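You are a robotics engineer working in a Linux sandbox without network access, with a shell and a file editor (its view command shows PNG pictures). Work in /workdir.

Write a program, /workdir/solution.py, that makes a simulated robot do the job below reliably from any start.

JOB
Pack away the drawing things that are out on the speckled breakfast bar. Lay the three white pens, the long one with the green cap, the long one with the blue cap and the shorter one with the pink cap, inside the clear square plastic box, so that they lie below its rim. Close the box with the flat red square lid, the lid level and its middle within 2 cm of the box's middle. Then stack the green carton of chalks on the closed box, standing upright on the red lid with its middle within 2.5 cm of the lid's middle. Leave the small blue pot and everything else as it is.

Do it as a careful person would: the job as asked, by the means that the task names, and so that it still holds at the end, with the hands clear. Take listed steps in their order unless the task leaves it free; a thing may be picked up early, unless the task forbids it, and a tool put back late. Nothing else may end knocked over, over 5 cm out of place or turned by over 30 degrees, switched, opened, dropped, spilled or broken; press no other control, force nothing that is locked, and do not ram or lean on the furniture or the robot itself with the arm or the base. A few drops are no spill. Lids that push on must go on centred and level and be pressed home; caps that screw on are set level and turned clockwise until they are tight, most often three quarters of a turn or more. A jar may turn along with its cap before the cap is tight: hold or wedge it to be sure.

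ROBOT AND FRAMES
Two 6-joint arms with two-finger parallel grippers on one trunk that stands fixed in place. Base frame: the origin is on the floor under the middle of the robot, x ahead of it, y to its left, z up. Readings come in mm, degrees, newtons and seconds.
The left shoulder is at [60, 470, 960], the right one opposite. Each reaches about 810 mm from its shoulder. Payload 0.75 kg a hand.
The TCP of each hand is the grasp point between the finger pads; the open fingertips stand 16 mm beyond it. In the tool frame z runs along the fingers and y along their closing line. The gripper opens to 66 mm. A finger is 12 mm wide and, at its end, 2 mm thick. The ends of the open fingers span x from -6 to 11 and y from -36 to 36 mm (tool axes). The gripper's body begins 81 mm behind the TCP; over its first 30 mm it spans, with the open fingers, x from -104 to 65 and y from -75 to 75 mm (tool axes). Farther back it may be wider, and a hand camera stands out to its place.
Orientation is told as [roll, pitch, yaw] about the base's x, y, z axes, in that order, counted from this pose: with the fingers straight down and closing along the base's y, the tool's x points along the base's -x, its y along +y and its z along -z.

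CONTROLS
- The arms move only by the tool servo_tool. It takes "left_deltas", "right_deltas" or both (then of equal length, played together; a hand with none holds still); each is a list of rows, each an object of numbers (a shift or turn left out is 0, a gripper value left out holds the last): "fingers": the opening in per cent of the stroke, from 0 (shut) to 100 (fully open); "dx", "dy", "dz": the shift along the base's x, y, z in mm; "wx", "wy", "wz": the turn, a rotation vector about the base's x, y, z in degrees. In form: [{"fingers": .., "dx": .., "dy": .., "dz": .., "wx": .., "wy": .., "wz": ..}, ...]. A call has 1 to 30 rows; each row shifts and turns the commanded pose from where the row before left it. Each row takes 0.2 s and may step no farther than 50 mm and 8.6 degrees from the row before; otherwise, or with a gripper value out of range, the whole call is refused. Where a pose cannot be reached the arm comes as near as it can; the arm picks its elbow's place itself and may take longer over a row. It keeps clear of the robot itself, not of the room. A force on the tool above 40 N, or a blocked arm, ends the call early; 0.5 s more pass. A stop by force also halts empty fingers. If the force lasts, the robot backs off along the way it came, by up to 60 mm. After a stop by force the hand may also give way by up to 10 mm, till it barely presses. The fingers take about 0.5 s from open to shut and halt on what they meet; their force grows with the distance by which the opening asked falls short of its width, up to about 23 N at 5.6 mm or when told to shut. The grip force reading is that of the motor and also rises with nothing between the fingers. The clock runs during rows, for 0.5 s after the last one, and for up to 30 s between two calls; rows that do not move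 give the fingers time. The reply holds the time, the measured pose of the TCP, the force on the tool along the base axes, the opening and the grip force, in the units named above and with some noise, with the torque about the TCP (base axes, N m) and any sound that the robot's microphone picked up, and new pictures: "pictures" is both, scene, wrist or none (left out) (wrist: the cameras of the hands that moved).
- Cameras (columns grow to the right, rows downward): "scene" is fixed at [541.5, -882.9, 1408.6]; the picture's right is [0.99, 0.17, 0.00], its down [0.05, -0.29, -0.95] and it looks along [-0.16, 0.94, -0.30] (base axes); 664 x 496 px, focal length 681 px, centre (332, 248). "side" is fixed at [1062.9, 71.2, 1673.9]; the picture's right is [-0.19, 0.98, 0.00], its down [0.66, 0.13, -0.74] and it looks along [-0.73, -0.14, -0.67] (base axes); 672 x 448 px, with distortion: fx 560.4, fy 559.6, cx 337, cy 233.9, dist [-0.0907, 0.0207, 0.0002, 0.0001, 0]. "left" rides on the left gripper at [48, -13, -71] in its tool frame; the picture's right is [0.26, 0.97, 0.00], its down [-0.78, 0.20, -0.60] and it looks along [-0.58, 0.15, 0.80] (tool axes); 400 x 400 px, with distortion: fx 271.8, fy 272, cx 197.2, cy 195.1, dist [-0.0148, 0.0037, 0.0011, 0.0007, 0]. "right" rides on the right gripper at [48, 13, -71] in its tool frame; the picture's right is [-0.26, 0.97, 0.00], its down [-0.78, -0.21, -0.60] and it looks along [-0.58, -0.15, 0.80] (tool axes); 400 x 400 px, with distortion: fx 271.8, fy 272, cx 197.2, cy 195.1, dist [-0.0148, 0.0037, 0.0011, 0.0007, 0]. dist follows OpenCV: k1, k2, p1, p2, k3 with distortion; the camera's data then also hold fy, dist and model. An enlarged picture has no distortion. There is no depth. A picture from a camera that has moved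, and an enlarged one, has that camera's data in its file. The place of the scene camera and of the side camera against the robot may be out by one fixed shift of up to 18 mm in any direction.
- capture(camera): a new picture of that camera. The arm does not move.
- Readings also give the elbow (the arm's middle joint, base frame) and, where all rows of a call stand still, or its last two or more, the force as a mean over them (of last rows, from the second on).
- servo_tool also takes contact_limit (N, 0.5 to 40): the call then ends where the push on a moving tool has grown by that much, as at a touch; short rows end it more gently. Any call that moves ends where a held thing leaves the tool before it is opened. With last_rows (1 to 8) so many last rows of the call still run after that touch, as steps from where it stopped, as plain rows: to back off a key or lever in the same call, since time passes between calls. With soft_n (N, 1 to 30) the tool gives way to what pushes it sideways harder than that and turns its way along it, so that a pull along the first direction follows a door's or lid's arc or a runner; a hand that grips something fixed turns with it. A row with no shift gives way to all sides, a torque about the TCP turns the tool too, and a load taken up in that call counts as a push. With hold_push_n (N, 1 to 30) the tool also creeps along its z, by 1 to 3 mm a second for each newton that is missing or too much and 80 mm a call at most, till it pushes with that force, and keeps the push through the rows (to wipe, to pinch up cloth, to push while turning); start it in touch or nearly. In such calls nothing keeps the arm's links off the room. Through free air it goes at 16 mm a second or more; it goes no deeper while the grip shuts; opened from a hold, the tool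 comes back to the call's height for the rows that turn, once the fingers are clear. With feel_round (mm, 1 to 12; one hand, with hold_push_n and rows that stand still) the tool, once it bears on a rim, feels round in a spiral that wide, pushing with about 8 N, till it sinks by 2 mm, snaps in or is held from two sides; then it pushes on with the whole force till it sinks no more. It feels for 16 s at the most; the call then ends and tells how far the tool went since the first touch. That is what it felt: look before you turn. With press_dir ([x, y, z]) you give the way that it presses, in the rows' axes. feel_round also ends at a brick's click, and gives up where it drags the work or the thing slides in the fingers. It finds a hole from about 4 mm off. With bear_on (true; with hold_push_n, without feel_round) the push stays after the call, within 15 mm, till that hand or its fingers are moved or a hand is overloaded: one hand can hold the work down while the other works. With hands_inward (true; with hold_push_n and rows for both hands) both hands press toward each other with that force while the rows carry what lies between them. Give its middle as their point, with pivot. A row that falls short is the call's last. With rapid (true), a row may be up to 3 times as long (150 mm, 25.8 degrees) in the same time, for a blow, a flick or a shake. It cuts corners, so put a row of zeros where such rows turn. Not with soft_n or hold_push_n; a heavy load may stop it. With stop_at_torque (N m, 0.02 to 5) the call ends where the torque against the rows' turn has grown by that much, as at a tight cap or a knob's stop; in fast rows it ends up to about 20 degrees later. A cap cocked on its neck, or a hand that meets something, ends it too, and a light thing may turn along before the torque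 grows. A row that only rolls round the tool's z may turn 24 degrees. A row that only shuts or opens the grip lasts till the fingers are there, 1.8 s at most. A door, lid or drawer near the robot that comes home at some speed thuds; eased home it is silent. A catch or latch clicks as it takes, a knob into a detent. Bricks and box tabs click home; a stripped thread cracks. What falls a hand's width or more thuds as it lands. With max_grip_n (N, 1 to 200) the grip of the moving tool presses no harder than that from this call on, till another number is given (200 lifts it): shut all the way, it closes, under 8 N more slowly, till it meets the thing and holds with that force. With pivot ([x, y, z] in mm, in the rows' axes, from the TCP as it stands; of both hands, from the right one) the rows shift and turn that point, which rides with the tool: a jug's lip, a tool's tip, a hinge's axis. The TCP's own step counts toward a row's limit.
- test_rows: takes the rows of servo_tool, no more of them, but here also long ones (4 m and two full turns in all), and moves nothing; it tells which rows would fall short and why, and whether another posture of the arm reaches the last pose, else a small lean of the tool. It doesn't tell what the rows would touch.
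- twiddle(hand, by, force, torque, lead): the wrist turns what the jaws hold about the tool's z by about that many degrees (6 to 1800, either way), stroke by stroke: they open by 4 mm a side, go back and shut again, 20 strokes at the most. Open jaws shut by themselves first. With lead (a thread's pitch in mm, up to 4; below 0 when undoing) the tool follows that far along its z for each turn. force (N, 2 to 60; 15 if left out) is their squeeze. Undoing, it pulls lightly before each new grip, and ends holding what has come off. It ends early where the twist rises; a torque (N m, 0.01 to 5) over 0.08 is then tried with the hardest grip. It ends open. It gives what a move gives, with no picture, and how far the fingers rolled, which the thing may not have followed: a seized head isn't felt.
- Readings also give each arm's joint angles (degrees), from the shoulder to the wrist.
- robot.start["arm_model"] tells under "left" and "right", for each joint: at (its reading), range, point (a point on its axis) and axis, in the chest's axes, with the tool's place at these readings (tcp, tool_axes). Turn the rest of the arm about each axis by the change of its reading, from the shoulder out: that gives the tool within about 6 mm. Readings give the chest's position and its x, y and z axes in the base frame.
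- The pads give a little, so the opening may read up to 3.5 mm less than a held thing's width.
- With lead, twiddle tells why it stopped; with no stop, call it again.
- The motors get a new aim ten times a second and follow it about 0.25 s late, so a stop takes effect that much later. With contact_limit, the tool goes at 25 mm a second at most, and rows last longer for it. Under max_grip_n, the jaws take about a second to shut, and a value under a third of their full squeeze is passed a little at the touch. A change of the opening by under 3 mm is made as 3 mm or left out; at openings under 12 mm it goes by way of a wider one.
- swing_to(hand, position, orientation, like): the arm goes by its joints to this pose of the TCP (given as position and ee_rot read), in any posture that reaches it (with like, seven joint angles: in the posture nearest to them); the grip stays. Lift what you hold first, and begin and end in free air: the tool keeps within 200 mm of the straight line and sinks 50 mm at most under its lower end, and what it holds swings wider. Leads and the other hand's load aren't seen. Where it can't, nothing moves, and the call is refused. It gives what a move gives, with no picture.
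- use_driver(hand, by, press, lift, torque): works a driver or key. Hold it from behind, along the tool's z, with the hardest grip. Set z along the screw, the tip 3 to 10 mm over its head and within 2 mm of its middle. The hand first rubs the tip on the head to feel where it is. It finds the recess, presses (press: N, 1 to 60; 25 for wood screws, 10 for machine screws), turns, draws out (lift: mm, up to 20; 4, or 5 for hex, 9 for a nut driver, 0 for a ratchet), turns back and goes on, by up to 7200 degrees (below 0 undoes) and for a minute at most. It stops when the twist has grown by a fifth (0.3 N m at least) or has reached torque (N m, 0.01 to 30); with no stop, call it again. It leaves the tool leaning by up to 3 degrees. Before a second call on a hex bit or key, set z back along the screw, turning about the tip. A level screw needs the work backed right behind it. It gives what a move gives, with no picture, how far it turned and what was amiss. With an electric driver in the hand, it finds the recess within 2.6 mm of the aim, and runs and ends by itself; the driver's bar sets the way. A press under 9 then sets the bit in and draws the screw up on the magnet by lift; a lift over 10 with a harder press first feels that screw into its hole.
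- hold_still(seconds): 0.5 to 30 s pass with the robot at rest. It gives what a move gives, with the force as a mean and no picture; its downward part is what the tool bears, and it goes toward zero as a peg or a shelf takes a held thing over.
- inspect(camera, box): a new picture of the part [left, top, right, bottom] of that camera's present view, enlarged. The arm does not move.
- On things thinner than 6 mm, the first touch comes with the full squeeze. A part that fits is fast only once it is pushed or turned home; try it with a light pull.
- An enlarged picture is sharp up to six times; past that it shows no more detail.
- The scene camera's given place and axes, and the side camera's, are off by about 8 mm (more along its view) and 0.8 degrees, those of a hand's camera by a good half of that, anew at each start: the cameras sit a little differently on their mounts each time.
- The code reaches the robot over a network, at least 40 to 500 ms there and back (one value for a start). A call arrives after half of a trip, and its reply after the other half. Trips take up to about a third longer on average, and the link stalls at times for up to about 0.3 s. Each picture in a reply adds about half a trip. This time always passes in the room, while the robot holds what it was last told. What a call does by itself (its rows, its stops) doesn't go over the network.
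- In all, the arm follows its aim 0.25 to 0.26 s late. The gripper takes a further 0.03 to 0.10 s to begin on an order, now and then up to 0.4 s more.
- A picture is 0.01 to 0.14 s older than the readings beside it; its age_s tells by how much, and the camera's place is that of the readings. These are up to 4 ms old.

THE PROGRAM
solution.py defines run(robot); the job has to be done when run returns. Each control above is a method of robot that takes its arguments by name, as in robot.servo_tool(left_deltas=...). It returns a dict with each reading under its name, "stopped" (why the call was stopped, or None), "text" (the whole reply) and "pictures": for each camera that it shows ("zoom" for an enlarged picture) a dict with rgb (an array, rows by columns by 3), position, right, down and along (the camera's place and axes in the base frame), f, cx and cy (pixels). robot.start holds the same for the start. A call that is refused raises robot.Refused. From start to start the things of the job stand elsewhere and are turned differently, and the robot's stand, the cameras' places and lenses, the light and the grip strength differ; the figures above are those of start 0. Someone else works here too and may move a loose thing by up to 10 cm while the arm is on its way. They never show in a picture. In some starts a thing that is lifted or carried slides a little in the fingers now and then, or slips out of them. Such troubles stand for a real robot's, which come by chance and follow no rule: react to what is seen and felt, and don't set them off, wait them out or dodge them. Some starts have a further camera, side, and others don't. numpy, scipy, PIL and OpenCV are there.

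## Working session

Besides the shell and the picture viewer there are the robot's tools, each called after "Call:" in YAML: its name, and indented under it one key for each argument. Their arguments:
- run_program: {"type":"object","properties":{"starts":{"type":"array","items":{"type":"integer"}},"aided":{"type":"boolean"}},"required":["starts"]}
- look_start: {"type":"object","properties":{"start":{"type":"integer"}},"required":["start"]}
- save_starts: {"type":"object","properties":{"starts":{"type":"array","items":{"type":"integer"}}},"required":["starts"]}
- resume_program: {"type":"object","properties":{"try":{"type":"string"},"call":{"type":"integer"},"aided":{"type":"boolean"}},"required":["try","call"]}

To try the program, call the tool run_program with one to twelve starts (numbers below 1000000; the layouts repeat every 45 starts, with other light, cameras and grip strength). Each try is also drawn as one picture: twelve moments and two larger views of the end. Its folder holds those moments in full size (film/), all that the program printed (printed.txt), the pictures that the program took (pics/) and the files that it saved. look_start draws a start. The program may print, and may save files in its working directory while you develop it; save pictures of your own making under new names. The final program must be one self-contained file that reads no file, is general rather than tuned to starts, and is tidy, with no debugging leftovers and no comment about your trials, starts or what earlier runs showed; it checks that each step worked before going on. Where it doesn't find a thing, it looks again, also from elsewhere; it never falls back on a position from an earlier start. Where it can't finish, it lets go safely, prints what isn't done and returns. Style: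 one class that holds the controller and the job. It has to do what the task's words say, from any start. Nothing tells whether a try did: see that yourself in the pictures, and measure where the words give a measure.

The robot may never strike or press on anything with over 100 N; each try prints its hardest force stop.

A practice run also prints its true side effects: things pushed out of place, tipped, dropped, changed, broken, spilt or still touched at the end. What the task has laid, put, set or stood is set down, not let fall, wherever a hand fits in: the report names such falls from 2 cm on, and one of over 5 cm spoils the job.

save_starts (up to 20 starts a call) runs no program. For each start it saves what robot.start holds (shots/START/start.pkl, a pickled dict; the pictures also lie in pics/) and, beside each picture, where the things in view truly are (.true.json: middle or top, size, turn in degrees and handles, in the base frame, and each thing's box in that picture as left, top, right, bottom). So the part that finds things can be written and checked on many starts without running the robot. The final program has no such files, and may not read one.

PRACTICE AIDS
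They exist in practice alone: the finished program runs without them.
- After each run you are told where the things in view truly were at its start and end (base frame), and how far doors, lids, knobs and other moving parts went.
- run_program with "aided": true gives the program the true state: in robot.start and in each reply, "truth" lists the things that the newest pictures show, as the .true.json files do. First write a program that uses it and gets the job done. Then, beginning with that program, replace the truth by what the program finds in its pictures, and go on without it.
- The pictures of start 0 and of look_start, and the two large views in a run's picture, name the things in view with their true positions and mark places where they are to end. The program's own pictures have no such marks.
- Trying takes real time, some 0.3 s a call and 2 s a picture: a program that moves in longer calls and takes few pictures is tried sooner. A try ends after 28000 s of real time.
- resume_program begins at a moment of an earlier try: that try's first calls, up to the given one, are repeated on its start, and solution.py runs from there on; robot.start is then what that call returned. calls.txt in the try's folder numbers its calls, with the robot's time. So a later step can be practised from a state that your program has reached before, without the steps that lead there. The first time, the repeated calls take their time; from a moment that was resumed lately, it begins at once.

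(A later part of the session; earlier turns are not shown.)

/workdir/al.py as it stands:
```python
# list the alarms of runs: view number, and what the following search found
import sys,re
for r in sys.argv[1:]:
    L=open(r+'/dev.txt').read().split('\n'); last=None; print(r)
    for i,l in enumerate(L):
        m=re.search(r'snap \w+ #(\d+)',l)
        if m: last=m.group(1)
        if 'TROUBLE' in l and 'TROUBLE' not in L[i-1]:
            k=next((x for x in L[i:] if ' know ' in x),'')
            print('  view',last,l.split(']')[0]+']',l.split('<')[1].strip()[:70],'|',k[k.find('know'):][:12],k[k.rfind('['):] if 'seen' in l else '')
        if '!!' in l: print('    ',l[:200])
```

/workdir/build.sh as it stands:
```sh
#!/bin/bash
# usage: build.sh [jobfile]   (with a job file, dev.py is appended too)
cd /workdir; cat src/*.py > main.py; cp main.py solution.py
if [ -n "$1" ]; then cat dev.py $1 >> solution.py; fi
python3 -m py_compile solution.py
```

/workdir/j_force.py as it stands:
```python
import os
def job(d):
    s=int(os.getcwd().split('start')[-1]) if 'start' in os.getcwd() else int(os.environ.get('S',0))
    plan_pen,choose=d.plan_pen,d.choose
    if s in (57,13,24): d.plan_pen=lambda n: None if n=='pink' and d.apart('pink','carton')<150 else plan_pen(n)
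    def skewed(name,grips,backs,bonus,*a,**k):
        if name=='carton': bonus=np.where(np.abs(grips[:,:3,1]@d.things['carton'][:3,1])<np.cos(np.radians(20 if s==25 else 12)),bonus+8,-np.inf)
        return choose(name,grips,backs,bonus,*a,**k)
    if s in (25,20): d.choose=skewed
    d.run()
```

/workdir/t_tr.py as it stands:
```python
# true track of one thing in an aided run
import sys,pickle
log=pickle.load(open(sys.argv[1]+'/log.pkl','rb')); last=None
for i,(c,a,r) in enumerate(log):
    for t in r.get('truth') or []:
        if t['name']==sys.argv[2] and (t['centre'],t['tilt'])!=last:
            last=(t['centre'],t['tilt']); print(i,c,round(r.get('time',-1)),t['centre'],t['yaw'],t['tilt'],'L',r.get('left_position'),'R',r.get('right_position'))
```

Call:
run_program:
  starts: [57,13,24,25,20,12]
  aided: true

```text
start 57: the program ran to its end; ended at 205 s after 89 calls; force stops 0; side effects: none; picture: runs/020_start57/film.png
truly, at the start (base frame, mm): green felt pen middle [362.0, -230.0, 916.0], turned 90.0 degrees; food box middle [451.0, -113.0, 945.0], turned -90.0 degrees; blue felt pen middle [362.0, 20.0, 916.0], turned 90.0 degrees; pink marker pen middle [550.0, -148.0, 917.0], turned 0.0 degrees; food box lid middle [450.0, -350.0, 966.0], turned 0.0 degrees; chalks box middle [521.0, -239.0, 1000.0], turned 0.0 degrees; snack pot middle [450.0, -350.0, 935.0], turned 0.0 degrees
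truly, at the end (base frame, mm): green felt pen middle [451.0, -111.0, 920.0], turned 136.0 degrees; food box middle [451.0, -113.0, 945.0], turned -90.0 degrees; blue felt pen middle [455.0, -113.0, 933.0], turned 49.0 degrees; pink marker pen middle [550.0, -148.0, 917.0], turned 0.0 degrees; food box lid middle [450.0, -350.0, 966.0], turned 0.0 degrees; chalks box middle [521.0, -239.0, 1000.0], turned 0.0 degrees; snack pot middle [450.0, -350.0, 935.0], turned 0.0 degrees
truly, parts that move: near bar stool seat turns from -180 (shut) to 180 (open) degrees: -0 at the start, -0 to -0 on the way, -0 at the end
Trouble: no hand can get at the pink pen.
Trouble: no hand can get at the pink pen.
Trouble: no hand can get at the pink pen.
Trouble: no hand can get at the pink pen.
Not done: the pink pen is not in the box; the box is not closed; the carton does not stand on the lid.

start 13: the program ran to its end; ended at 199 s after 88 calls; force stops 0; side effects: none; picture: runs/020_start13/film.png
truly, at the start (base frame, mm): green felt pen middle [312.0, -230.0, 916.0], turned 90.0 degrees; food box middle [390.0, -106.0, 945.0], turned -168.0 degrees; blue felt pen middle [312.0, 20.0, 916.0], turned 90.0 degrees; pink marker pen middle [500.0, -148.0, 917.0], turned 0.0 degrees; food box lid middle [400.0, -350.0, 966.0], turned 0.0 degrees; chalks box middle [592.0, -201.0, 1000.0], turned 0.0 degrees; snack pot middle [400.0, -350.0, 935.0], turned 0.0 degrees
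truly, at the end (base frame, mm): green felt pen middle [390.0, -106.0, 920.0], turned 146.0 degrees; food box middle [390.0, -106.0, 945.0], turned -168.0 degrees; blue felt pen middle [388.0, -110.0, 933.0], turned 56.0 degrees; pink marker pen middle [500.0, -148.0, 917.0], turned 0.0 degrees; food box lid middle [400.0, -350.0, 966.0], turned 0.0 degrees; chalks box middle [592.0, -201.0, 1000.0], turned 0.0 degrees; snack pot middle [400.0, -350.0, 935.0], turned 0.0 degrees
truly, parts that move: near bar stool seat turns from -180 (shut) to 180 (open) degrees: -0 at the start, -0 to -0 on the way, -0 at the end
Trouble: no hand can get at the pink pen.
Trouble: no hand can get at the pink pen.
Trouble: no hand can get at the pink pen.
Trouble: no hand can get at the pink pen.
Not done: the pink pen is not in the box; the box is not closed; the carton does not stand on the lid.

start 24: the program ran to its end; ended at 252 s after 115 calls; force stops 0; side effects: none; picture: runs/020_start24/film.png
truly, at the start (base frame, mm): green felt pen middle [312.0, 20.0, 916.0], turned 90.0 degrees; food box middle [399.0, 169.0, 945.0], turned 88.0 degrees; blue felt pen middle [312.0, 270.0, 916.0], turned 90.0 degrees; pink marker pen middle [500.0, 102.0, 917.0], turned 0.0 degrees; food box lid middle [400.0, -100.0, 966.0], turned 0.0 degrees; chalks box middle [565.0, 80.0, 1000.0], turned 0.0 degrees; dumpling press lever middle [380.0, -589.0, 1023.0], turned to 105.0 degrees (shut 0.0, open 105.0); lettuce heart middle [514.0, -524.0, 942.0], turned 0.0 degrees; lettuce heart middle [521.0, -466.0, 940.0], turned 3.0 degrees; dumpling press middle [380.0, -692.0, 935.0], turned 0.0 degrees; salad board middle [515.0, -490.0, 915.0], turned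 0.0 degrees; filled dumpling wrapper middle [550.0, -655.0, 931.0], turned 0.0 degrees; snack pot middle [400.0, -100.0, 935.0], turned 0.0 degrees; blue-sprig dumpling plate middle [550.0, -690.0, 919.0], turned 86.0 degrees; filled dumpling wrapper middle [550.0, -725.0, 931.0], turned 0.0 degrees
truly, at the end (base frame, mm): green felt pen middle [399.0, 168.0, 920.0], turned 133.0 degrees; food box middle [399.0, 169.0, 945.0], turned 87.0 degrees; blue felt pen middle [400.0, 167.0, 933.0], turned 43.0 degrees; pink marker pen middle [500.0, 102.0, 917.0], turned 0.0 degrees; food box lid middle [400.0, -100.0, 966.0], turned 0.0 degrees; chalks box middle [565.0, 80.0, 1000.0], turned 0.0 degrees; dumpling press lever middle [380.0, -589.0, 1023.0], turned to 105.0 degrees (shut 0.0, open 105.0); lettuce heart middle [521.0, -466.0, 940.0], turned 3.0 degrees; lettuce heart middle [514.0, -524.0, 942.0], turned 0.0 degrees; salad board middle [515.0, -490.0, 915.0], turned 0.0 degrees; dumpling press middle [380.0, -692.0, 935.0], turned 0.0 degrees; snack pot middle [400.0, -100.0, 935.0], turned 0.0 degrees
truly, parts that move: dumpling press lever turns from 0 (shut) to 105 (open) degrees: 105 at the start, 105 to 105 on the way, 105 at the end; near bar stool seat turns from -180 (shut) to 180 (open) degrees: -0 at the start, -0 to -0 on the way, -0 at the end
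Trouble: not seen where expected: the blue pen.
Trouble: no hand can get at the pink pen.
Trouble: no hand can get at the pink pen.
Trouble: no hand can get at the pink pen.
Trouble: no hand can get at the pink pen.
Not done: the pink pen is not in the box; the box is not closed; the carton does not stand on the lid.

start 25: the program ran to its end; ended at 534 s after 253 calls; force stops 0; side effects: none; picture: runs/020_start25/film.png
truly, at the start (base frame, mm): green felt pen middle [312.0, -80.0, 916.0], turned 90.0 degrees; food box middle [363.0, 28.0, 945.0], turned -4.0 degrees; blue felt pen middle [312.0, 170.0, 916.0], turned 90.0 degrees; pink marker pen middle [500.0, 2.0, 917.0], turned 0.0 degrees; food box lid middle [400.0, -200.0, 966.0], turned 0.0 degrees; chalks box middle [650.0, 33.0, 1000.0], turned 0.0 degrees; snack pot middle [400.0, -200.0, 935.0], turned 0.0 degrees; bunch of chrysanthemums middle [690.0, -331.0, 1142.0], turned 0.0 degrees
truly, at the end (base frame, mm): green felt pen middle [358.0, 37.0, 920.0], turned 134.0 degrees; food box middle [363.0, 28.0, 945.0], turned -4.0 degrees; blue felt pen middle [375.0, 15.0, 920.0], turned 128.0 degrees; pink marker pen middle [361.0, -32.0, 929.0], turned 79.0 degrees; food box lid middle [365.0, 29.0, 981.0], turned -4.0 degrees; chalks box middle [363.0, 25.0, 1078.0], turned 12.0 degrees; snack pot middle [400.0, -200.0, 935.0], turned 0.0 degrees; dumpling press lever middle [380.0, -689.0, 1023.0], turned to 105.0 degrees (shut 0.0, open 105.0); lettuce heart middle [521.0, -566.0, 940.0], turned 3.0 degrees; lettuce heart middle [514.0, -624.0, 942.0], turned 0.0 degrees; salad board middle [515.0, -590.0, 915.0], turned 0.0 degrees
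truly, parts that move: dumpling press lever turns from 0 (shut) to 105 (open) degrees: 105 at the start, 105 to 105 on the way, 105 at the end; near bar stool seat turns from -180 (shut) to 180 (open) degrees: -0 at the start, -0 to -0 on the way, -0 at the end
Trouble: not seen where expected: the blue pen.
Trouble: the carton has slid in the fingers.
The pens are in the box, the lid is on and the carton stands on it.

start 20: the program ran to its end; ended at 438 s after 204 calls; force stops 0; side effects: none; picture: runs/020_start20/film.png
truly, at the start (base frame, mm): green felt pen middle [362.0, 70.0, 916.0], turned 90.0 degrees; food box middle [426.0, 172.0, 945.0], turned 90.0 degrees; blue felt pen middle [362.0, 320.0, 916.0], turned 90.0 degrees; pink marker pen middle [550.0, 152.0, 917.0], turned 0.0 degrees; food box lid middle [450.0, -50.0, 966.0], turned 0.0 degrees; chalks box middle [686.0, 69.0, 1000.0], turned 0.0 degrees; dumpling press lever middle [430.0, -539.0, 1023.0], turned to 105.0 degrees (shut 0.0, open 105.0); dumpling press middle [430.0, -642.0, 935.0], turned 0.0 degrees; lettuce heart middle [564.0, -474.0, 942.0], turned 0.0 degrees; lettuce heart middle [571.0, -416.0, 940.0], turned 3.0 degrees; salad board middle [565.0, -440.0, 915.0], turned 0.0 degrees; snack pot middle [450.0, -50.0, 935.0], turned 0.0 degrees; filled dumpling wrapper middle [600.0, -605.0, 931.0], turned 0.0 degrees; blue-sprig dumpling plate middle [600.0, -640.0, 919.0], turned 86.0 degrees; filled dumpling wrapper middle [600.0, -675.0, 931.0], turned 0.0 degrees
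truly, at the end (base frame, mm): green felt pen middle [425.0, 173.0, 920.0], turned -37.0 degrees; food box middle [426.0, 172.0, 945.0], turned 90.0 degrees; blue felt pen middle [437.0, 159.0, 920.0], turned -41.0 degrees; pink marker pen middle [486.0, 168.0, 929.0], turned 6.0 degrees; food box lid middle [428.0, 170.0, 981.0], turned 0.0 degrees; chalks box middle [428.0, 169.0, 1078.0], turned 31.0 degrees; dumpling press lever middle [430.0, -539.0, 1023.0], turned to 105.0 degrees (shut 0.0, open 105.0); dumpling press middle [430.0, -642.0, 935.0], turned 0.0 degrees; lettuce heart middle [564.0, -474.0, 942.0], turned 0.0 degrees; lettuce heart middle [571.0, -416.0, 940.0], turned 3.0 degrees; salad board middle [565.0, -440.0, 915.0], turned 0.0 degrees
truly, parts that move: dumpling press lever turns from 0 (shut) to 105 (open) degrees: 105 at the start, 105 to 105 on the way, 105 at the end; near bar stool seat turns from -180 (shut) to 180 (open) degrees: -0 at the start, -0 to -0 on the way, -0 at the end
The pens are in the box, the lid is on and the carton stands on it.

start 12: the program ran to its end; ended at 490 s after 227 calls; force stops 0; side effects: none; picture: runs/020_start12/film.png
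truly, at the start (base frame, mm): green felt pen middle [362.0, -230.0, 916.0], turned 90.0 degrees; food box middle [451.0, -113.0, 945.0], turned -90.0 degrees; blue felt pen middle [362.0, 20.0, 916.0], turned 90.0 degrees; pink marker pen middle [550.0, -148.0, 917.0], turned 0.0 degrees; food box lid middle [450.0, -350.0, 966.0], turned 0.0 degrees; chalks box middle [521.0, -239.0, 1000.0], turned 0.0 degrees; snack pot middle [450.0, -350.0, 935.0], turned 0.0 degrees
truly, at the end (base frame, mm): green felt pen middle [407.0, -116.0, 920.0], turned 47.0 degrees; food box middle [412.0, -114.0, 945.0], turned -90.0 degrees; blue felt pen middle [417.0, -108.0, 932.0], turned 135.0 degrees; pink marker pen middle [420.0, -51.0, 928.0], turned 88.0 degrees; food box lid middle [410.0, -114.0, 981.0], turned 1.0 degrees; chalks box middle [407.0, -111.0, 1078.0], turned 19.0 degrees; snack pot middle [450.0, -350.0, 935.0], turned 0.0 degrees
truly, parts that move: near bar stool seat turns from -180 (shut) to 180 (open) degrees: -0 at the start, -0 to -0 on the way, -0 at the end
The pens are in the box, the lid is on and the carton stands on it.
```

```bash
cd /workdir; grep -v "snap\|settle" runs/020_start57/dev.txt | tail -12 | head -9; python3 al.py runs/020_start{24,25,20,12}; for s in 25 20; do sed -n '/lift_carton/,$p' runs/020_start$s/dev.txt | grep "in hand\|gap\|know\|TROUB" | cut -c1-140; python3 t_tr.py runs/020_start$s 'chalks box' | tail -14; done
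```

```text
[87 t192 w420]    > stand_carton_aside
[87 t192 w420]     know carton [ 528.2 -230.  2000. ] yaw -179.1 tilt 0.0 [   0.    0. 1000.    0.    0.    0.]
[87 t192 w420]     know box [456.3 -82.5 945. ] yaw 1.4 tilt 0.0 [-0.5 22.   0.   0.   0.   0. ]
[87 t192 w420]     know box [455.9 -64.5 945. ] yaw 1.4 tilt 0.0 [-1. 40.  0.  0.  0.  0.]
[87 t192 w420]     know box [ 434.9 -105.   945. ] yaw 1.4 tilt 0.0 [-22.   -0.5   0.    0.    0.    0. ]
[87 t192 w420]     know box [ 416.9 -105.5  945. ] yaw 1.4 tilt 0.0 [-40.  -1.   0.   0.   0.   0.]
[87 t192 w420]     > plan_lid
[87 t192 w420]     < plan_lid merit 13.1 right
[87 t192 w420]    < stand_carton_aside False
runs/020_start24
  view 25 [74 t166 w364] review TROUBLE not seen where expected: the blue pen | know blue [3 [43.1 62.6 -0.   0.  -0.   0.2]
  view 38 [113 t241 w542] pack_pen TROUBLE no hand can get at the pink pen | know box [39 
  view 38 [113 t241 w542] pack_pen TROUBLE no hand can get at the pink pen | know box [39 
  view 38 [113 t241 w543] pack_pen TROUBLE no hand can get at the pink pen | know box [39 
  view 38 [113 t241 w543] pack_pen TROUBLE no hand can get at the pink pen |  
runs/020_start25
  view 25 [71 t165 w351] review TROUBLE not seen where expected: the blue pen | know blue [3 [ 64.6 -40.3  -0.   -0.    0.    0.3]
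  view 73 [236 t487 w1092] watch TROUBLE the carton has slid in the fingers | know box [36 
runs/020_start20
runs/020_start12
[224 t462 w1028]     gap left 62.0 -> 61.7 0.1
[230 t472 w1050]     gap left 0 -> 43.1 8.1
[234 t484 w1083]      in hand carton [0. 0. 0. 0. 0. 0.]
[236 t487 w1092]      in hand carton [ -7.7  -1.  -11.3   1.  -14.1   3.9]
[236 t487 w1092]     < watch TROUBLE the carton has slid in the fingers
[236 t487 w1092]    < oversee TROUBLE the carton has slid in the fingers
[236 t487 w1092]   < lower TROUBLE the carton has slid in the fingers
[236 t487 w1092]  < stack_carton TROUBLE the carton has slid in the fingers
[241 t503 w1130]      in hand carton [-1.6 -0.7 -2.  -0.9 -2.2  0.4]
[241 t503 w1130]      know box [364.   26.5 945. ] yaw 85.5 tilt 0.0 [-1.  -0.5  0.  -0.  -0.   0. ]
[241 t503 w1130]      know lid [364.1  26.7 981.5] yaw 85.5 tilt 0.3 [-1.  -0.5 -0.   0.  -0.   0. ]
[244 t506 w1140]     in hand carton [-3.4 -0.6  0.3 -0.6 -0.2  1.3]
[246 t509 w1148]   gap left 66.0 -> 65.7 0.1
[248 t512 w1154]    know carton [ 362.1   25.  1077.5] yaw 10.0 tilt 0.0 [-1.9 -1.7 -0.5  0.  -0.   0. ]
[251 t525 w1182]    know carton [ 361.7   23.1 1077.5] yaw 11.6 tilt 0.0 [-0.4 -1.9  0.   0.  -0.   1.5]
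230 servo_tool 472 [655.0, 30.0, 1001.0] -11.0 3 L [617.3, 26.6, 1067.2] R [212.5, -399.7, 1173.8]
231 servo_tool 473 [646.0, 31.0, 1007.0] -18.0 9 L [617.3, 27.3, 1076.2] R [212.5, -399.7, 1173.8]
232 servo_tool 478 [352.0, 26.0, 1104.0] 1.0 15 L [330.4, 16.7, 1181.0] R [212.4, -399.8, 1173.8]
233 servo_tool 484 [351.0, 27.0, 1105.0] 1.0 15 L [330.1, 17.7, 1181.7] R [266.8, -99.4, 1228.9]
235 servo_tool 487 [351.0, 28.0, 1105.0] 1.0 15 L [329.8, 18.0, 1182.3] R [367.7, -132.1, 1229.1]
237 servo_tool 490 [351.0, 25.0, 1147.0] 1.0 15 L [330.1, 17.4, 1223.7] R [368.1, -132.0, 1230.1]
238 servo_tool 496 [351.0, 25.0, 1146.0] 1.0 15 L [330.2, 17.7, 1222.8] R [215.0, -398.8, 1167.9]
239 servo_tool 499 [365.0, 30.0, 1109.0] 10.0 3 L [328.5, 18.2, 1182.2] R [214.7, -399.0, 1167.5]
240 servo_tool 503 [365.0, 29.0, 1108.0] 10.0 3 L [328.0, 18.1, 1181.0] R [369.5, -121.6, 1156.9]
242 servo_tool 505 [365.0, 26.0, 1090.0] 11.0 3 L [325.2, 13.9, 1161.9] R [369.5, -121.3, 1157.4]
243 servo_tool 506 [364.0, 27.0, 1088.0] 11.0 2 L [325.0, 14.6, 1159.5] R [369.6, -120.9, 1157.3]
245 servo_tool 508 [364.0, 28.0, 1081.0] 12.0 3 L [324.7, 15.9, 1152.4] R [369.7, -120.7, 1157.1]
246 servo_tool 509 [363.0, 24.0, 1078.0] 12.0 0 L [324.7, 15.9, 1152.4] R [369.6, -120.6, 1157.0]
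247 servo_tool 512 [363.0, 25.0, 1078.0] 12.0 0 L [265.2, 8.8, 1176.4] R [369.6, -120.4, 1156.8]
[179 t381 w856]     gap left 62.0 -> 62.0 0.1
[186 t391 w881]     gap left 0 -> 40.6 12.0
[191 t406 w921]      in hand carton [0. 0. 0. 0. 0. 0.]
[193 t410 w935]      in hand carton [-0.5  0.3  0.2 -3.  -1.1  0.7]
[193 t410 w935]      know box [429.4 175.7 945. ] yaw 0.8 tilt 0.0 [-0.4  0.5  0.   0.  -0.   0.1]
[193 t410 w935]      know lid [430.4 175.7 981.1] yaw 90.8 tilt 0.4 [-0.4  0.5 -0.   0.  -0.   0.1]
[196 t413 w944]     in hand carton [ 1.5  0.3  0.5 -1.7  0.   0.7]
[198 t416 w954]   gap left 66.0 -> 66.0 0.1
[200 t419 w961]    know carton [ 429.2  176.2 1077.5] yaw 32.6 tilt 0.0 [-1.3  0.4 -0.1  0.  -0.   2.6]
[203 t431 w987]    know carton [ 429.6  173.9 1077.5] yaw 31.8 tilt 0.0 [ 0.5 -2.3  0.  -0.  -0.  -0.8]
0 start 0 [686.0, 69.0, 1000.0] 0.0 0 L [303.5, 183.4, 1173.1] R [300.5, -470.4, 1158.7]
186 servo_tool 391 [687.0, 66.0, 1000.0] -9.0 0 L [669.2, 69.2, 1072.7] R [449.2, -176.2, 1249.7]
187 servo_tool 392 [688.0, 67.0, 1011.0] -9.0 0 L [669.2, 70.1, 1083.8] R [449.4, -176.2, 1249.7]
188 servo_tool 397 [688.0, 66.0, 1013.0] -9.0 0 L [669.4, 69.8, 1086.0] R [212.0, -397.1, 1165.2]
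189 servo_tool 402 [428.0, 169.0, 1106.0] 36.0 1 L [412.5, 158.9, 1177.7] R [211.6, -397.5, 1164.8]
190 servo_tool 406 [427.0, 170.0, 1106.0] 36.0 1 L [411.7, 159.5, 1177.9] R [315.0, -56.5, 1226.7]
192 servo_tool 410 [426.0, 170.0, 1107.0] 36.0 1 L [411.2, 160.0, 1178.3] R [484.8, -21.3, 1174.9]
194 servo_tool 412 [429.0, 170.0, 1085.0] 33.0 1 L [413.1, 162.1, 1157.0] R [485.1, -21.0, 1174.7]
195 servo_tool 413 [430.0, 171.0, 1087.0] 33.0 1 L [414.1, 163.9, 1158.4] R [485.2, -21.0, 1174.5]
197 servo_tool 415 [429.0, 172.0, 1079.0] 31.0 2 L [411.9, 166.7, 1151.1] R [485.7, -20.7, 1174.2]
198 servo_tool 416 [428.0, 168.0, 1078.0] 31.0 0 L [412.0, 167.3, 1152.8] R [485.8, -20.6, 1174.0]
199 servo_tool 419 [428.0, 169.0, 1078.0] 31.0 0 L [358.4, 137.3, 1176.1] R [485.9, -20.6, 1173.7]
```

```bash
cd /workdir; sed -i "s/d.apart('pink','carton')<150/np.linalg.norm(d.things['pink'][:3,3]-d.things['carton'][:3,3])<180/" j_force.py; ./build.sh j_force.py
```

```text
(no output)
```

Call:
run_program:
  starts: [57,13,24,104,113,116]
  aided: true

```text
start 57: the program ran to its end; ended at 463 s after 177 calls; force stops 0; side effects: none; picture: runs/021_start57/film.png
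truly, at the start (base frame, mm): green felt pen middle [362.0, -230.0, 916.0], turned 90.0 degrees; food box middle [451.0, -113.0, 945.0], turned -90.0 degrees; blue felt pen middle [362.0, 20.0, 916.0], turned 90.0 degrees; pink marker pen middle [550.0, -148.0, 917.0], turned 0.0 degrees; food box lid middle [450.0, -350.0, 966.0], turned 0.0 degrees; chalks box middle [521.0, -239.0, 1000.0], turned 0.0 degrees; snack pot middle [450.0, -350.0, 935.0], turned 0.0 degrees
truly, at the end (base frame, mm): green felt pen middle [420.0, -119.0, 920.0], turned 144.0 degrees; food box middle [413.0, -114.0, 945.0], turned -89.0 degrees; blue felt pen middle [409.0, -106.0, 931.0], turned 37.0 degrees; pink marker pen middle [550.0, -149.0, 917.0], turned 0.0 degrees; food box lid middle [446.0, -375.0, 966.0], turned -6.0 degrees; chalks box middle [683.0, -239.0, 1000.0], turned 0.0 degrees; snack pot middle [450.0, -350.0, 935.0], turned 0.0 degrees
truly, parts that move: near bar stool seat turns from -180 (shut) to 180 (open) degrees: -0 at the start, -0 to -0 on the way, -0 at the end
Trouble: not seen where expected: the green pen.
Trouble: not seen where expected: the lid.
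Trouble: the lid was not found.
Trouble: the lid was not found.
Trouble: the lid was not found.
Trouble: the lid was not found.
Not done: the pink pen is not in the box; the box is not closed; the carton does not stand on the lid.

start 13: the program ran to its end; ended at 440 s after 219 calls; force stops 0; side effects: none; picture: runs/021_start13/film.png
truly, at the start (base frame, mm): green felt pen middle [312.0, -230.0, 916.0], turned 90.0 degrees; food box middle [390.0, -106.0, 945.0], turned -168.0 degrees; blue felt pen middle [312.0, 20.0, 916.0], turned 90.0 degrees; pink marker pen middle [500.0, -148.0, 917.0], turned 0.0 degrees; food box lid middle [400.0, -350.0, 966.0], turned 0.0 degrees; chalks box middle [592.0, -201.0, 1000.0], turned 0.0 degrees; snack pot middle [400.0, -350.0, 935.0], turned 0.0 degrees
truly, at the end (base frame, mm): green felt pen middle [390.0, -104.0, 920.0], turned 148.0 degrees; food box middle [389.0, -104.0, 945.0], turned -168.0 degrees; blue felt pen middle [384.0, -103.0, 933.0], turned 59.0 degrees; pink marker pen middle [363.0, -89.0, 942.0], turned -24.0 degrees; food box lid middle [391.0, -107.0, 981.0], turned 13.0 degrees; chalks box middle [391.0, -106.0, 1078.0], turned -20.0 degrees; snack pot middle [400.0, -350.0, 935.0], turned 0.0 degrees
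truly, parts that move: near bar stool seat turns from -180 (shut) to 180 (open) degrees: -0 at the start, -0 to -0 on the way, -0 at the end
The pens are in the box, the lid is on and the carton stands on it.

start 24: the program ran to its end; ended at 240 s after 94 calls; force stops 0; side effects: none; picture: runs/021_start24/film.png
truly, at the start (base frame, mm): green felt pen middle [312.0, 20.0, 916.0], turned 90.0 degrees; food box middle [399.0, 169.0, 945.0], turned 88.0 degrees; blue felt pen middle [312.0, 270.0, 916.0], turned 90.0 degrees; pink marker pen middle [500.0, 102.0, 917.0], turned 0.0 degrees; food box lid middle [400.0, -100.0, 966.0], turned 0.0 degrees; chalks box middle [565.0, 80.0, 1000.0], turned 0.0 degrees; dumpling press lever middle [380.0, -589.0, 1023.0], turned to 105.0 degrees (shut 0.0, open 105.0); lettuce heart middle [514.0, -524.0, 942.0], turned 0.0 degrees; lettuce heart middle [521.0, -466.0, 940.0], turned 3.0 degrees; dumpling press middle [380.0, -692.0, 935.0], turned 0.0 degrees; salad board middle [515.0, -490.0, 915.0], turned 0.0 degrees; filled dumpling wrapper middle [550.0, -655.0, 931.0], turned 0.0 degrees; snack pot middle [400.0, -100.0, 935.0], turned 0.0 degrees; blue-sprig dumpling plate middle [550.0, -690.0, 919.0], turned 86.0 degrees; filled dumpling wrapper middle [550.0, -725.0, 931.0], turned 0.0 degrees
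truly, at the end (base frame, mm): green felt pen middle [400.0, 168.0, 920.0], turned 133.0 degrees; food box middle [400.0, 168.0, 945.0], turned 88.0 degrees; blue felt pen middle [398.0, 168.0, 933.0], turned 42.0 degrees; pink marker pen middle [500.0, 102.0, 917.0], turned 0.0 degrees; food box lid middle [400.0, -100.0, 966.0], turned 0.0 degrees; chalks box middle [565.0, 80.0, 1000.0], turned 0.0 degrees; dumpling press lever middle [380.0, -589.0, 1023.0], turned to 105.0 degrees (shut 0.0, open 105.0); lettuce heart middle [521.0, -466.0, 940.0], turned 3.0 degrees; lettuce heart middle [514.0, -524.0, 942.0], turned 0.0 degrees; salad board middle [515.0, -490.0, 915.0], turned 0.0 degrees; dumpling press middle [380.0, -692.0, 935.0], turned 0.0 degrees; snack pot middle [400.0, -100.0, 935.0], turned 0.0 degrees
truly, parts that move: dumpling press lever turns from 0 (shut) to 105 (open) degrees: 105 at the start, 105 to 105 on the way, 105 at the end; near bar stool seat turns from -180 (shut) to 180 (open) degrees: -0 at the start, -0 to -0 on the way, -0 at the end
Trouble: no hand can get at the pink pen.
Trouble: no hand can get at the pink pen.
Trouble: no hand can get at the pink pen.
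Trouble: no hand can get at the pink pen.
Not done: the pink pen is not in the box; the box is not closed; the carton does not stand on the lid.

start 104: the program ran to its end; ended at 449 s after 220 calls; force stops 0; side effects: none; picture: runs/021_start104/film.png
truly, at the start (base frame, mm): green felt pen middle [312.0, -180.0, 916.0], turned 90.0 degrees; food box middle [384.0, -63.0, 945.0], turned -11.0 degrees; blue felt pen middle [312.0, 70.0, 916.0], turned 90.0 degrees; pink marker pen middle [500.0, -98.0, 917.0], turned 0.0 degrees; food box lid middle [400.0, -300.0, 966.0], turned 0.0 degrees; chalks box middle [570.0, -33.0, 1000.0], turned 0.0 degrees; snack pot middle [400.0, -300.0, 935.0], turned 0.0 degrees
truly, at the end (base frame, mm): green felt pen middle [365.0, -60.0, 920.0], turned 123.0 degrees; food box middle [364.0, -59.0, 945.0], turned -11.0 degrees; blue felt pen middle [369.0, -57.0, 933.0], turned 35.0 degrees; pink marker pen middle [356.0, -110.0, 928.0], turned 62.0 degrees; food box lid middle [365.0, -62.0, 981.0], turned -12.0 degrees; chalks box middle [363.0, -60.0, 1078.0], turned -10.0 degrees; snack pot middle [400.0, -300.0, 935.0], turned 0.0 degrees; dumpling press lever middle [380.0, -789.0, 1023.0], turned to 105.0 degrees (shut 0.0, open 105.0)
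truly, parts that move: dumpling press lever turns from 0 (shut) to 105 (open) degrees: 105 at the start, 105 to 105 on the way, 105 at the end; near bar stool seat turns from -180 (shut) to 180 (open) degrees: -0 at the start, -0 to -0 on the way, -0 at the end
The pens are in the box, the lid is on and the carton stands on it.

start 113: the program ran to its end; ended at 428 s after 205 calls; force stops 0; side effects: none; picture: runs/021_start113/film.png
truly, at the start (base frame, mm): green felt pen middle [312.0, 20.0, 916.0], turned 90.0 degrees; food box middle [332.0, 150.0, 945.0], turned -100.0 degrees; blue felt pen middle [312.0, 270.0, 916.0], turned 90.0 degrees; pink marker pen middle [500.0, 102.0, 917.0], turned 0.0 degrees; food box lid middle [400.0, -100.0, 966.0], turned 0.0 degrees; chalks box middle [584.0, 136.0, 1000.0], turned 0.0 degrees; dumpling press lever middle [380.0, -589.0, 1023.0], turned to 105.0 degrees (shut 0.0, open 105.0); lettuce heart middle [514.0, -524.0, 942.0], turned 0.0 degrees; lettuce heart middle [521.0, -466.0, 940.0], turned 3.0 degrees; salad board middle [515.0, -490.0, 915.0], turned 0.0 degrees; dumpling press middle [380.0, -692.0, 935.0], turned 0.0 degrees; filled dumpling wrapper middle [550.0, -655.0, 931.0], turned 0.0 degrees; blue-sprig dumpling plate middle [550.0, -690.0, 919.0], turned 86.0 degrees; snack pot middle [400.0, -100.0, 935.0], turned 0.0 degrees; filled dumpling wrapper middle [550.0, -725.0, 931.0], turned 0.0 degrees
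truly, at the end (base frame, mm): green felt pen middle [332.0, 154.0, 920.0], turned 122.0 degrees; food box middle [332.0, 150.0, 945.0], turned -100.0 degrees; blue felt pen middle [338.0, 149.0, 933.0], turned 38.0 degrees; pink marker pen middle [335.0, 85.0, 921.0], turned -98.0 degrees; food box lid middle [330.0, 151.0, 981.0], turned -9.0 degrees; chalks box middle [329.0, 147.0, 1078.0], turned 21.0 degrees; dumpling press lever middle [380.0, -589.0, 1023.0], turned to 105.0 degrees (shut 0.0, open 105.0); lettuce heart middle [521.0, -466.0, 940.0], turned 3.0 degrees; lettuce heart middle [514.0, -524.0, 942.0], turned 0.0 degrees; salad board middle [515.0, -490.0, 915.0], turned 0.0 degrees; dumpling press middle [380.0, -692.0, 935.0], turned 0.0 degrees; snack pot middle [400.0, -100.0, 935.0], turned 0.0 degrees
truly, parts that move: dumpling press lever turns from 0 (shut) to 105 (open) degrees: 105 at the start, 105 to 105 on the way, 105 at the end; near bar stool seat turns from -180 (shut) to 180 (open) degrees: -0 at the start, -0 to -0 on the way, -0 at the end
The pens are in the box, the lid is on and the carton stands on it.

start 116: the program ran to its end; ended at 441 s after 200 calls; force stops 0; side effects: none; picture: runs/021_start116/film.png
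truly, at the start (base frame, mm): green felt pen middle [312.0, -180.0, 916.0], turned 90.0 degrees; food box middle [388.0, -37.0, 945.0], turned 9.0 degrees; blue felt pen middle [312.0, 70.0, 916.0], turned 90.0 degrees; pink marker pen middle [500.0, -98.0, 917.0], turned 0.0 degrees; food box lid middle [400.0, -300.0, 966.0], turned 0.0 degrees; chalks box middle [641.0, -193.0, 1000.0], turned 0.0 degrees; snack pot middle [400.0, -300.0, 935.0], turned 0.0 degrees
truly, at the end (base frame, mm): green felt pen middle [389.0, -37.0, 920.0], turned 143.0 degrees; food box middle [388.0, -37.0, 945.0], turned 9.0 degrees; blue felt pen middle [387.0, -25.0, 933.0], turned 54.0 degrees; pink marker pen middle [358.0, -24.0, 929.0], turned 53.0 degrees; food box lid middle [388.0, -37.0, 981.0], turned 9.0 degrees; chalks box middle [390.0, -37.0, 1078.0], turned 49.0 degrees; snack pot middle [400.0, -300.0, 935.0], turned 0.0 degrees
truly, parts that move: near bar stool seat turns from -180 (shut) to 180 (open) degrees: -0 at the start, -0 to -0 on the way, -0 at the end; dumpling press lever turns from 0 (shut) to 105 (open) degrees: 105 at the start, 105 to 105 on the way, 105 at the end
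The pens are in the box, the lid is on and the carton stands on it.
```

```bash
cd /workdir; python3 t_tr.py runs/021_start57 'food box lid' | tail; python3 t_tr.py runs/021_start57 'green felt pen' | head -5; grep -v "settle\|know carton \[\|plan_lid\|know box" runs/021_start57/dev.txt | sed -n '/pack_pen pink/,$p' | cut -c1-170 | head -90
```

```text
0 start 0 [450.0, -350.0, 966.0] 0.0 0 L [300.3, 469.6, 1170.1] R [303.8, -288.4, 1173.6]
62 servo_tool 142 [448.0, -351.0, 974.0] 1.0 8 L [213.1, 398.1, 1170.0] R [342.4, -290.2, 980.4]
63 servo_tool 144 [446.0, -375.0, 966.0] -6.0 0 L [212.6, 397.9, 1170.0] R [342.4, -288.9, 1046.7]
0 start 0 [362.0, -230.0, 916.0] 90.0 90 L [300.3, 469.6, 1170.1] R [303.8, -288.4, 1173.6]
41 servo_tool 103 [383.0, -282.0, 916.0] 90.0 90 L [214.5, 397.4, 1169.8] R [348.1, -235.0, 966.4]
61 servo_tool 140 [383.0, -283.0, 916.0] 91.0 90 L [213.1, 398.1, 1170.0] R [359.1, -290.2, 927.2]
62 servo_tool 142 [366.0, -283.0, 970.0] 91.0 90 L [213.1, 398.1, 1170.0] R [342.4, -290.2, 980.4]
63 servo_tool 144 [366.0, -281.0, 1036.0] 91.0 90 L [212.6, 397.9, 1170.0] R [342.4, -288.9, 1046.7]
[101 t230 w637]  > pack_pen pink
[101 t230 w637]   > make_room pink
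[101 t230 w637]    > stand_carton_aside
[101 t230 w637]     > plan_pen pink
[101 t230 w637]     > plan_pen pink
[101 t230 w638]     < plan_pen merit 3.8 right
[101 t230 w638]     > plan_pen pink
[101 t230 w638]     < plan_pen merit 9.8 right
[101 t230 w639]     > plan_pen pink
[101 t230 w639]     < plan_pen merit 4.5 right
[101 t230 w639]     > plan_pen pink
[101 t230 w641]     < plan_pen merit 11.6 right
[101 t230 w641]     > plan_pen pink
[101 t230 w641]     > plan_pen pink
[101 t230 w642]     < plan_pen merit 3.8 right
[101 t230 w642]     > plan_pen pink
[101 t230 w643]     < plan_pen merit 9.8 right
[101 t230 w643]     > plan_pen pink
[101 t230 w643]     < plan_pen merit 3.0 right
[101 t230 w643]     > plan_pen pink
[101 t230 w645]     < plan_pen merit 11.6 right
[101 t230 w645]     > plan_carton
[101 t230 w645]     < plan_carton merit 15.9 right
[101 t230 w645]     > lift_carton
[101 t230 w645]      > take 12.0
[104 t251 w688]       snap right #34 True [-1.   0.5  0.5  0.2 -0.2  0. ] q [ 42   0  76 -36  67  45]
[104 t251 w688]       > review
[104 t251 w688]       < review False
[105 t252 w692]       > verify carton right
[106 t252 w693]        snap right #35 True [-0.9  0.6  0.1  0.2 -0.2  0. ] q [ 42  -2  94 -43  54  57]
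[106 t252 w693]        > review carton
[106 t252 w693]        < review True
[107 t254 w696]       gap right 62.0 -> 62.1 0.0
[109 t256 w702]       snap right #36 True [-0.7  0.1 -0.3  0.2 -0.2 -0. ] q [ 40   0  96 -43  51  57]
[109 t256 w702]       > review carton
[109 t256 w702]       < review True
[111 t259 w708]       snap right #37 True [-0.4  0.2  0.2  0.2 -0.2 -0.1] q [ 38   4  95 -44  48  59]
[111 t259 w708]       > review carton
[111 t259 w708]       < review True
[114 t264 w720]       gap right 0 -> 39.4 10.2
[115 t266 w724]     > put_back right
[117 t269 w735]      snap right #38 False  q [ 26  37  41 -26  57  31]
[119 t274 w753]      gap right 62.0 -> 62.4 0.1
[120 t277 w762]    < stand_carton_aside True
[120 t277 w762]   < make_room True
[120 t277 w762]  > search carton
[122 t283 w780]   gap right 66.0 -> 65.9 0.0
[123 t283 w781]   snap right #39 True [ 0.   0.2  0.9 -0.   0.1 -0. ] q [11  7 56 30 81 77]
[125 t288 w792]   snap right #40 True [0.2 0.4 0.8 0.1 0.1 0.2] q [ 17  -8 101  27  19 135]
[125 t288 w792]  > pack_pen pink
[125 t288 w792]   > plan_pen pink
[125 t288 w793]   > make_room pink
[125 t288 w793]    > plan_pen pink
[125 t288 w793]    < plan_pen merit 3.8 right
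[125 t288 w793]    > plan_pen pink
[125 t288 w794]    < plan_pen merit 9.8 right
[125 t288 w794]    > plan_pen pink
[125 t288 w795]    < plan_pen merit 3.8 right
[125 t288 w795]    > plan_pen pink
[125 t288 w797]    < plan_pen merit 11.6 right
[125 t288 w797]    > push box
[126 t293 w812]     gap right 56 -> 55.9 0.1
[128 t300 w832]     snap right #41 True [ 0.   0.5  0.4 -0.1 -0.2 -0.1] q [ 46  30  52  -1 100  44]
[128 t300 w832]     > review box
[128 t300 w832]     < review True
[131 t302 w841]     snap right #42 True [ 0.3  0.5  0.8 -0.1 -0.3 -0.1] q [46 29 59 -1 94 44]
[131 t302 w841]     > review box
[131 t302 w841]     < review True
[140 t317 w888]    > search box
[142 t321 w899]     gap right 66.0 -> 65.9 0.2
[143 t321 w900]     snap right #43 True [ 0.1  0.2  0.1 -0.1 -0.2 -0.1] q [50  4 68  9 96 61]
[145 t326 w913]     snap right #44 True [-0.1  0.1 -0.3 -0.   0.   0. ] q [ 52 -20  89   0  64 140]
[145 t326 w913]   < make_room True
[145 t326 w913]  > pack_pen pink
[145 t326 w913]   > plan_pen pink
[145 t326 w915]   < plan_pen merit 10.5 right
[145 t326 w915]   > take
[146 t329 w922]    gap right 45 -> 45.1 0.2
[148 t337 w938]    > verify pink right
[149 t337 w939]     snap right #45 True [ 0.4 -0.1  0.9  0.1 -0.2 -0.1] q [ 26  36  52  17  80 -69]
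[149 t337 w939]     > review pink
[149 t337 w939]      know pink [ 556.1 -139.3  917. ] yaw 90.9 tilt 0.0 [-0.3 -1.8  0.  -0.  -0.   0. ]
[149 t337 w939]     < review True
[150 t339 w942]    gap right 27.0 -> 27.0 0.1
[152 t341 w949]    snap right #46 True [ 0.6  0.   1.1  0.  -0.1  0. ] q [ 27  38  54  17  76 -69]
[152 t341 w949]    > review pink
[152 t341 w949]     know pink [ 556.1 -139.5  917. ] yaw 90.9 tilt 0.0 [-0.1 -0.2  0.  -0.  -0.   0. ]
[152 t341 w949]    < review True
[154 t343 w954]    snap right #47 True [ 0.8  0.   1.1  0.  -0.1 -0.1] q [ 27  39  56  17  74 -69]
[154 t343 w954]    > review pink
```

View /workdir/runs/021_start57/film.png

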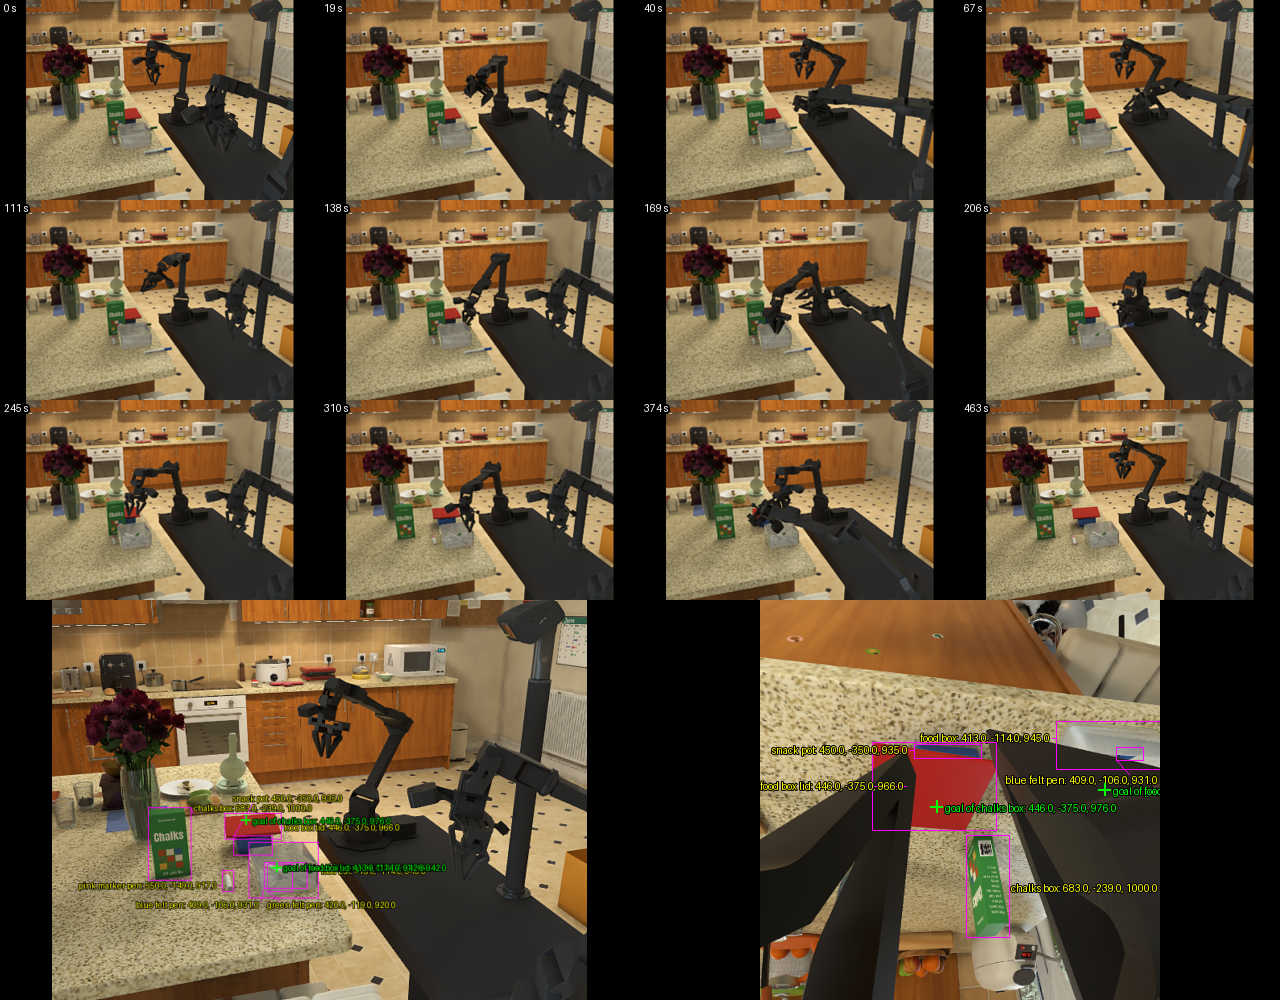

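```bash
cd /workdir; grep -v "settle\|know carton \[\|plan_lid\|know box" runs/021_start57/dev.txt | sed -n '/^\[154 /,$p' | cut -c1-170 | head -60; grep -n "know lid\|know pot" runs/021_start57/dev.txt | head
```

```text
[154 t343 w954]    snap right #47 True [ 0.8  0.   1.1  0.  -0.1 -0.1] q [ 27  39  56  17  74 -69]
[154 t343 w954]    > review pink
[154 t343 w954]     know pink [ 556.  -139.7  917. ] yaw 90.8 tilt 0.0 [-0.  -0.2  0.  -0.  -0.  -0.1]
[154 t343 w954]    < review True
[156 t346 w965]    gap right 0 -> 12.4 33.1
[159 t354 w988]   > oversee right box 2
[161 t361 w1009]    snap left #48 True [ 0.8 -0.1  1.3 -0.1  0.1  0.1] q [ 20  42  28  73  80 141]
[161 t361 w1009]    > watch right 2.5
[161 t361 w1009]     in hand pink [-1.9  0.2  0.8 -0.   0.2 -0.1]
[161 t361 w1009]    < watch True
[161 t361 w1009]    > review box
[161 t361 w1009]    < review TROUBLE not seen where expected: the lid
[161 t361 w1009]   < oversee TROUBLE not seen where expected: the lid
[161 t361 w1009]  < pack_pen TROUBLE not seen where expected: the lid
[161 t361 w1009]  > search lid
[163 t374 w1055]   snap left #49 True [ 0.9  0.7  0.5 -0.   0.1  0. ] q [ 40  47  36  56  37 154]
[163 t374 w1064]  < search TROUBLE the lid was not found
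[163 t374 w1064]  > search lid
[165 t392 w1116]   snap left #50 True [ 1.1  0.7  0.5 -0.   0.1  0.1] q [ 41  48  34  55  37 156]
[165 t392 w1126]  < search TROUBLE the lid was not found
[165 t392 w1126]  > search lid
[167 t411 w1192]   snap left #51 True [ 1.   0.6  0.5 -0.   0.   0.1] q [ 41  48  35  55  37 154]
[167 t411 w1201]  < search TROUBLE the lid was not found
[167 t411 w1201]  > search lid
[169 t430 w1256]   snap left #52 True [1.2 0.9 0.4 0.  0.2 0.2] q [ 40  47  35  55  38 155]
[169 t430 w1265]  < search TROUBLE the lid was not found
[169 t430 w1265]  > finish
[169 t430 w1265]   > put_back right
[173 t451 w1326]    snap right #53 True [ 0.8  0.   1.   0.1 -0.2 -0. ] q [ 27  41  51  18  76 -68]
[175 t456 w1338]    gap right 27.0 -> 27.3 0.1
18:[35 t67 w178]   know lid [ 459.4 -342.5  965.8] yaw 0.9 tilt 0.3 
```

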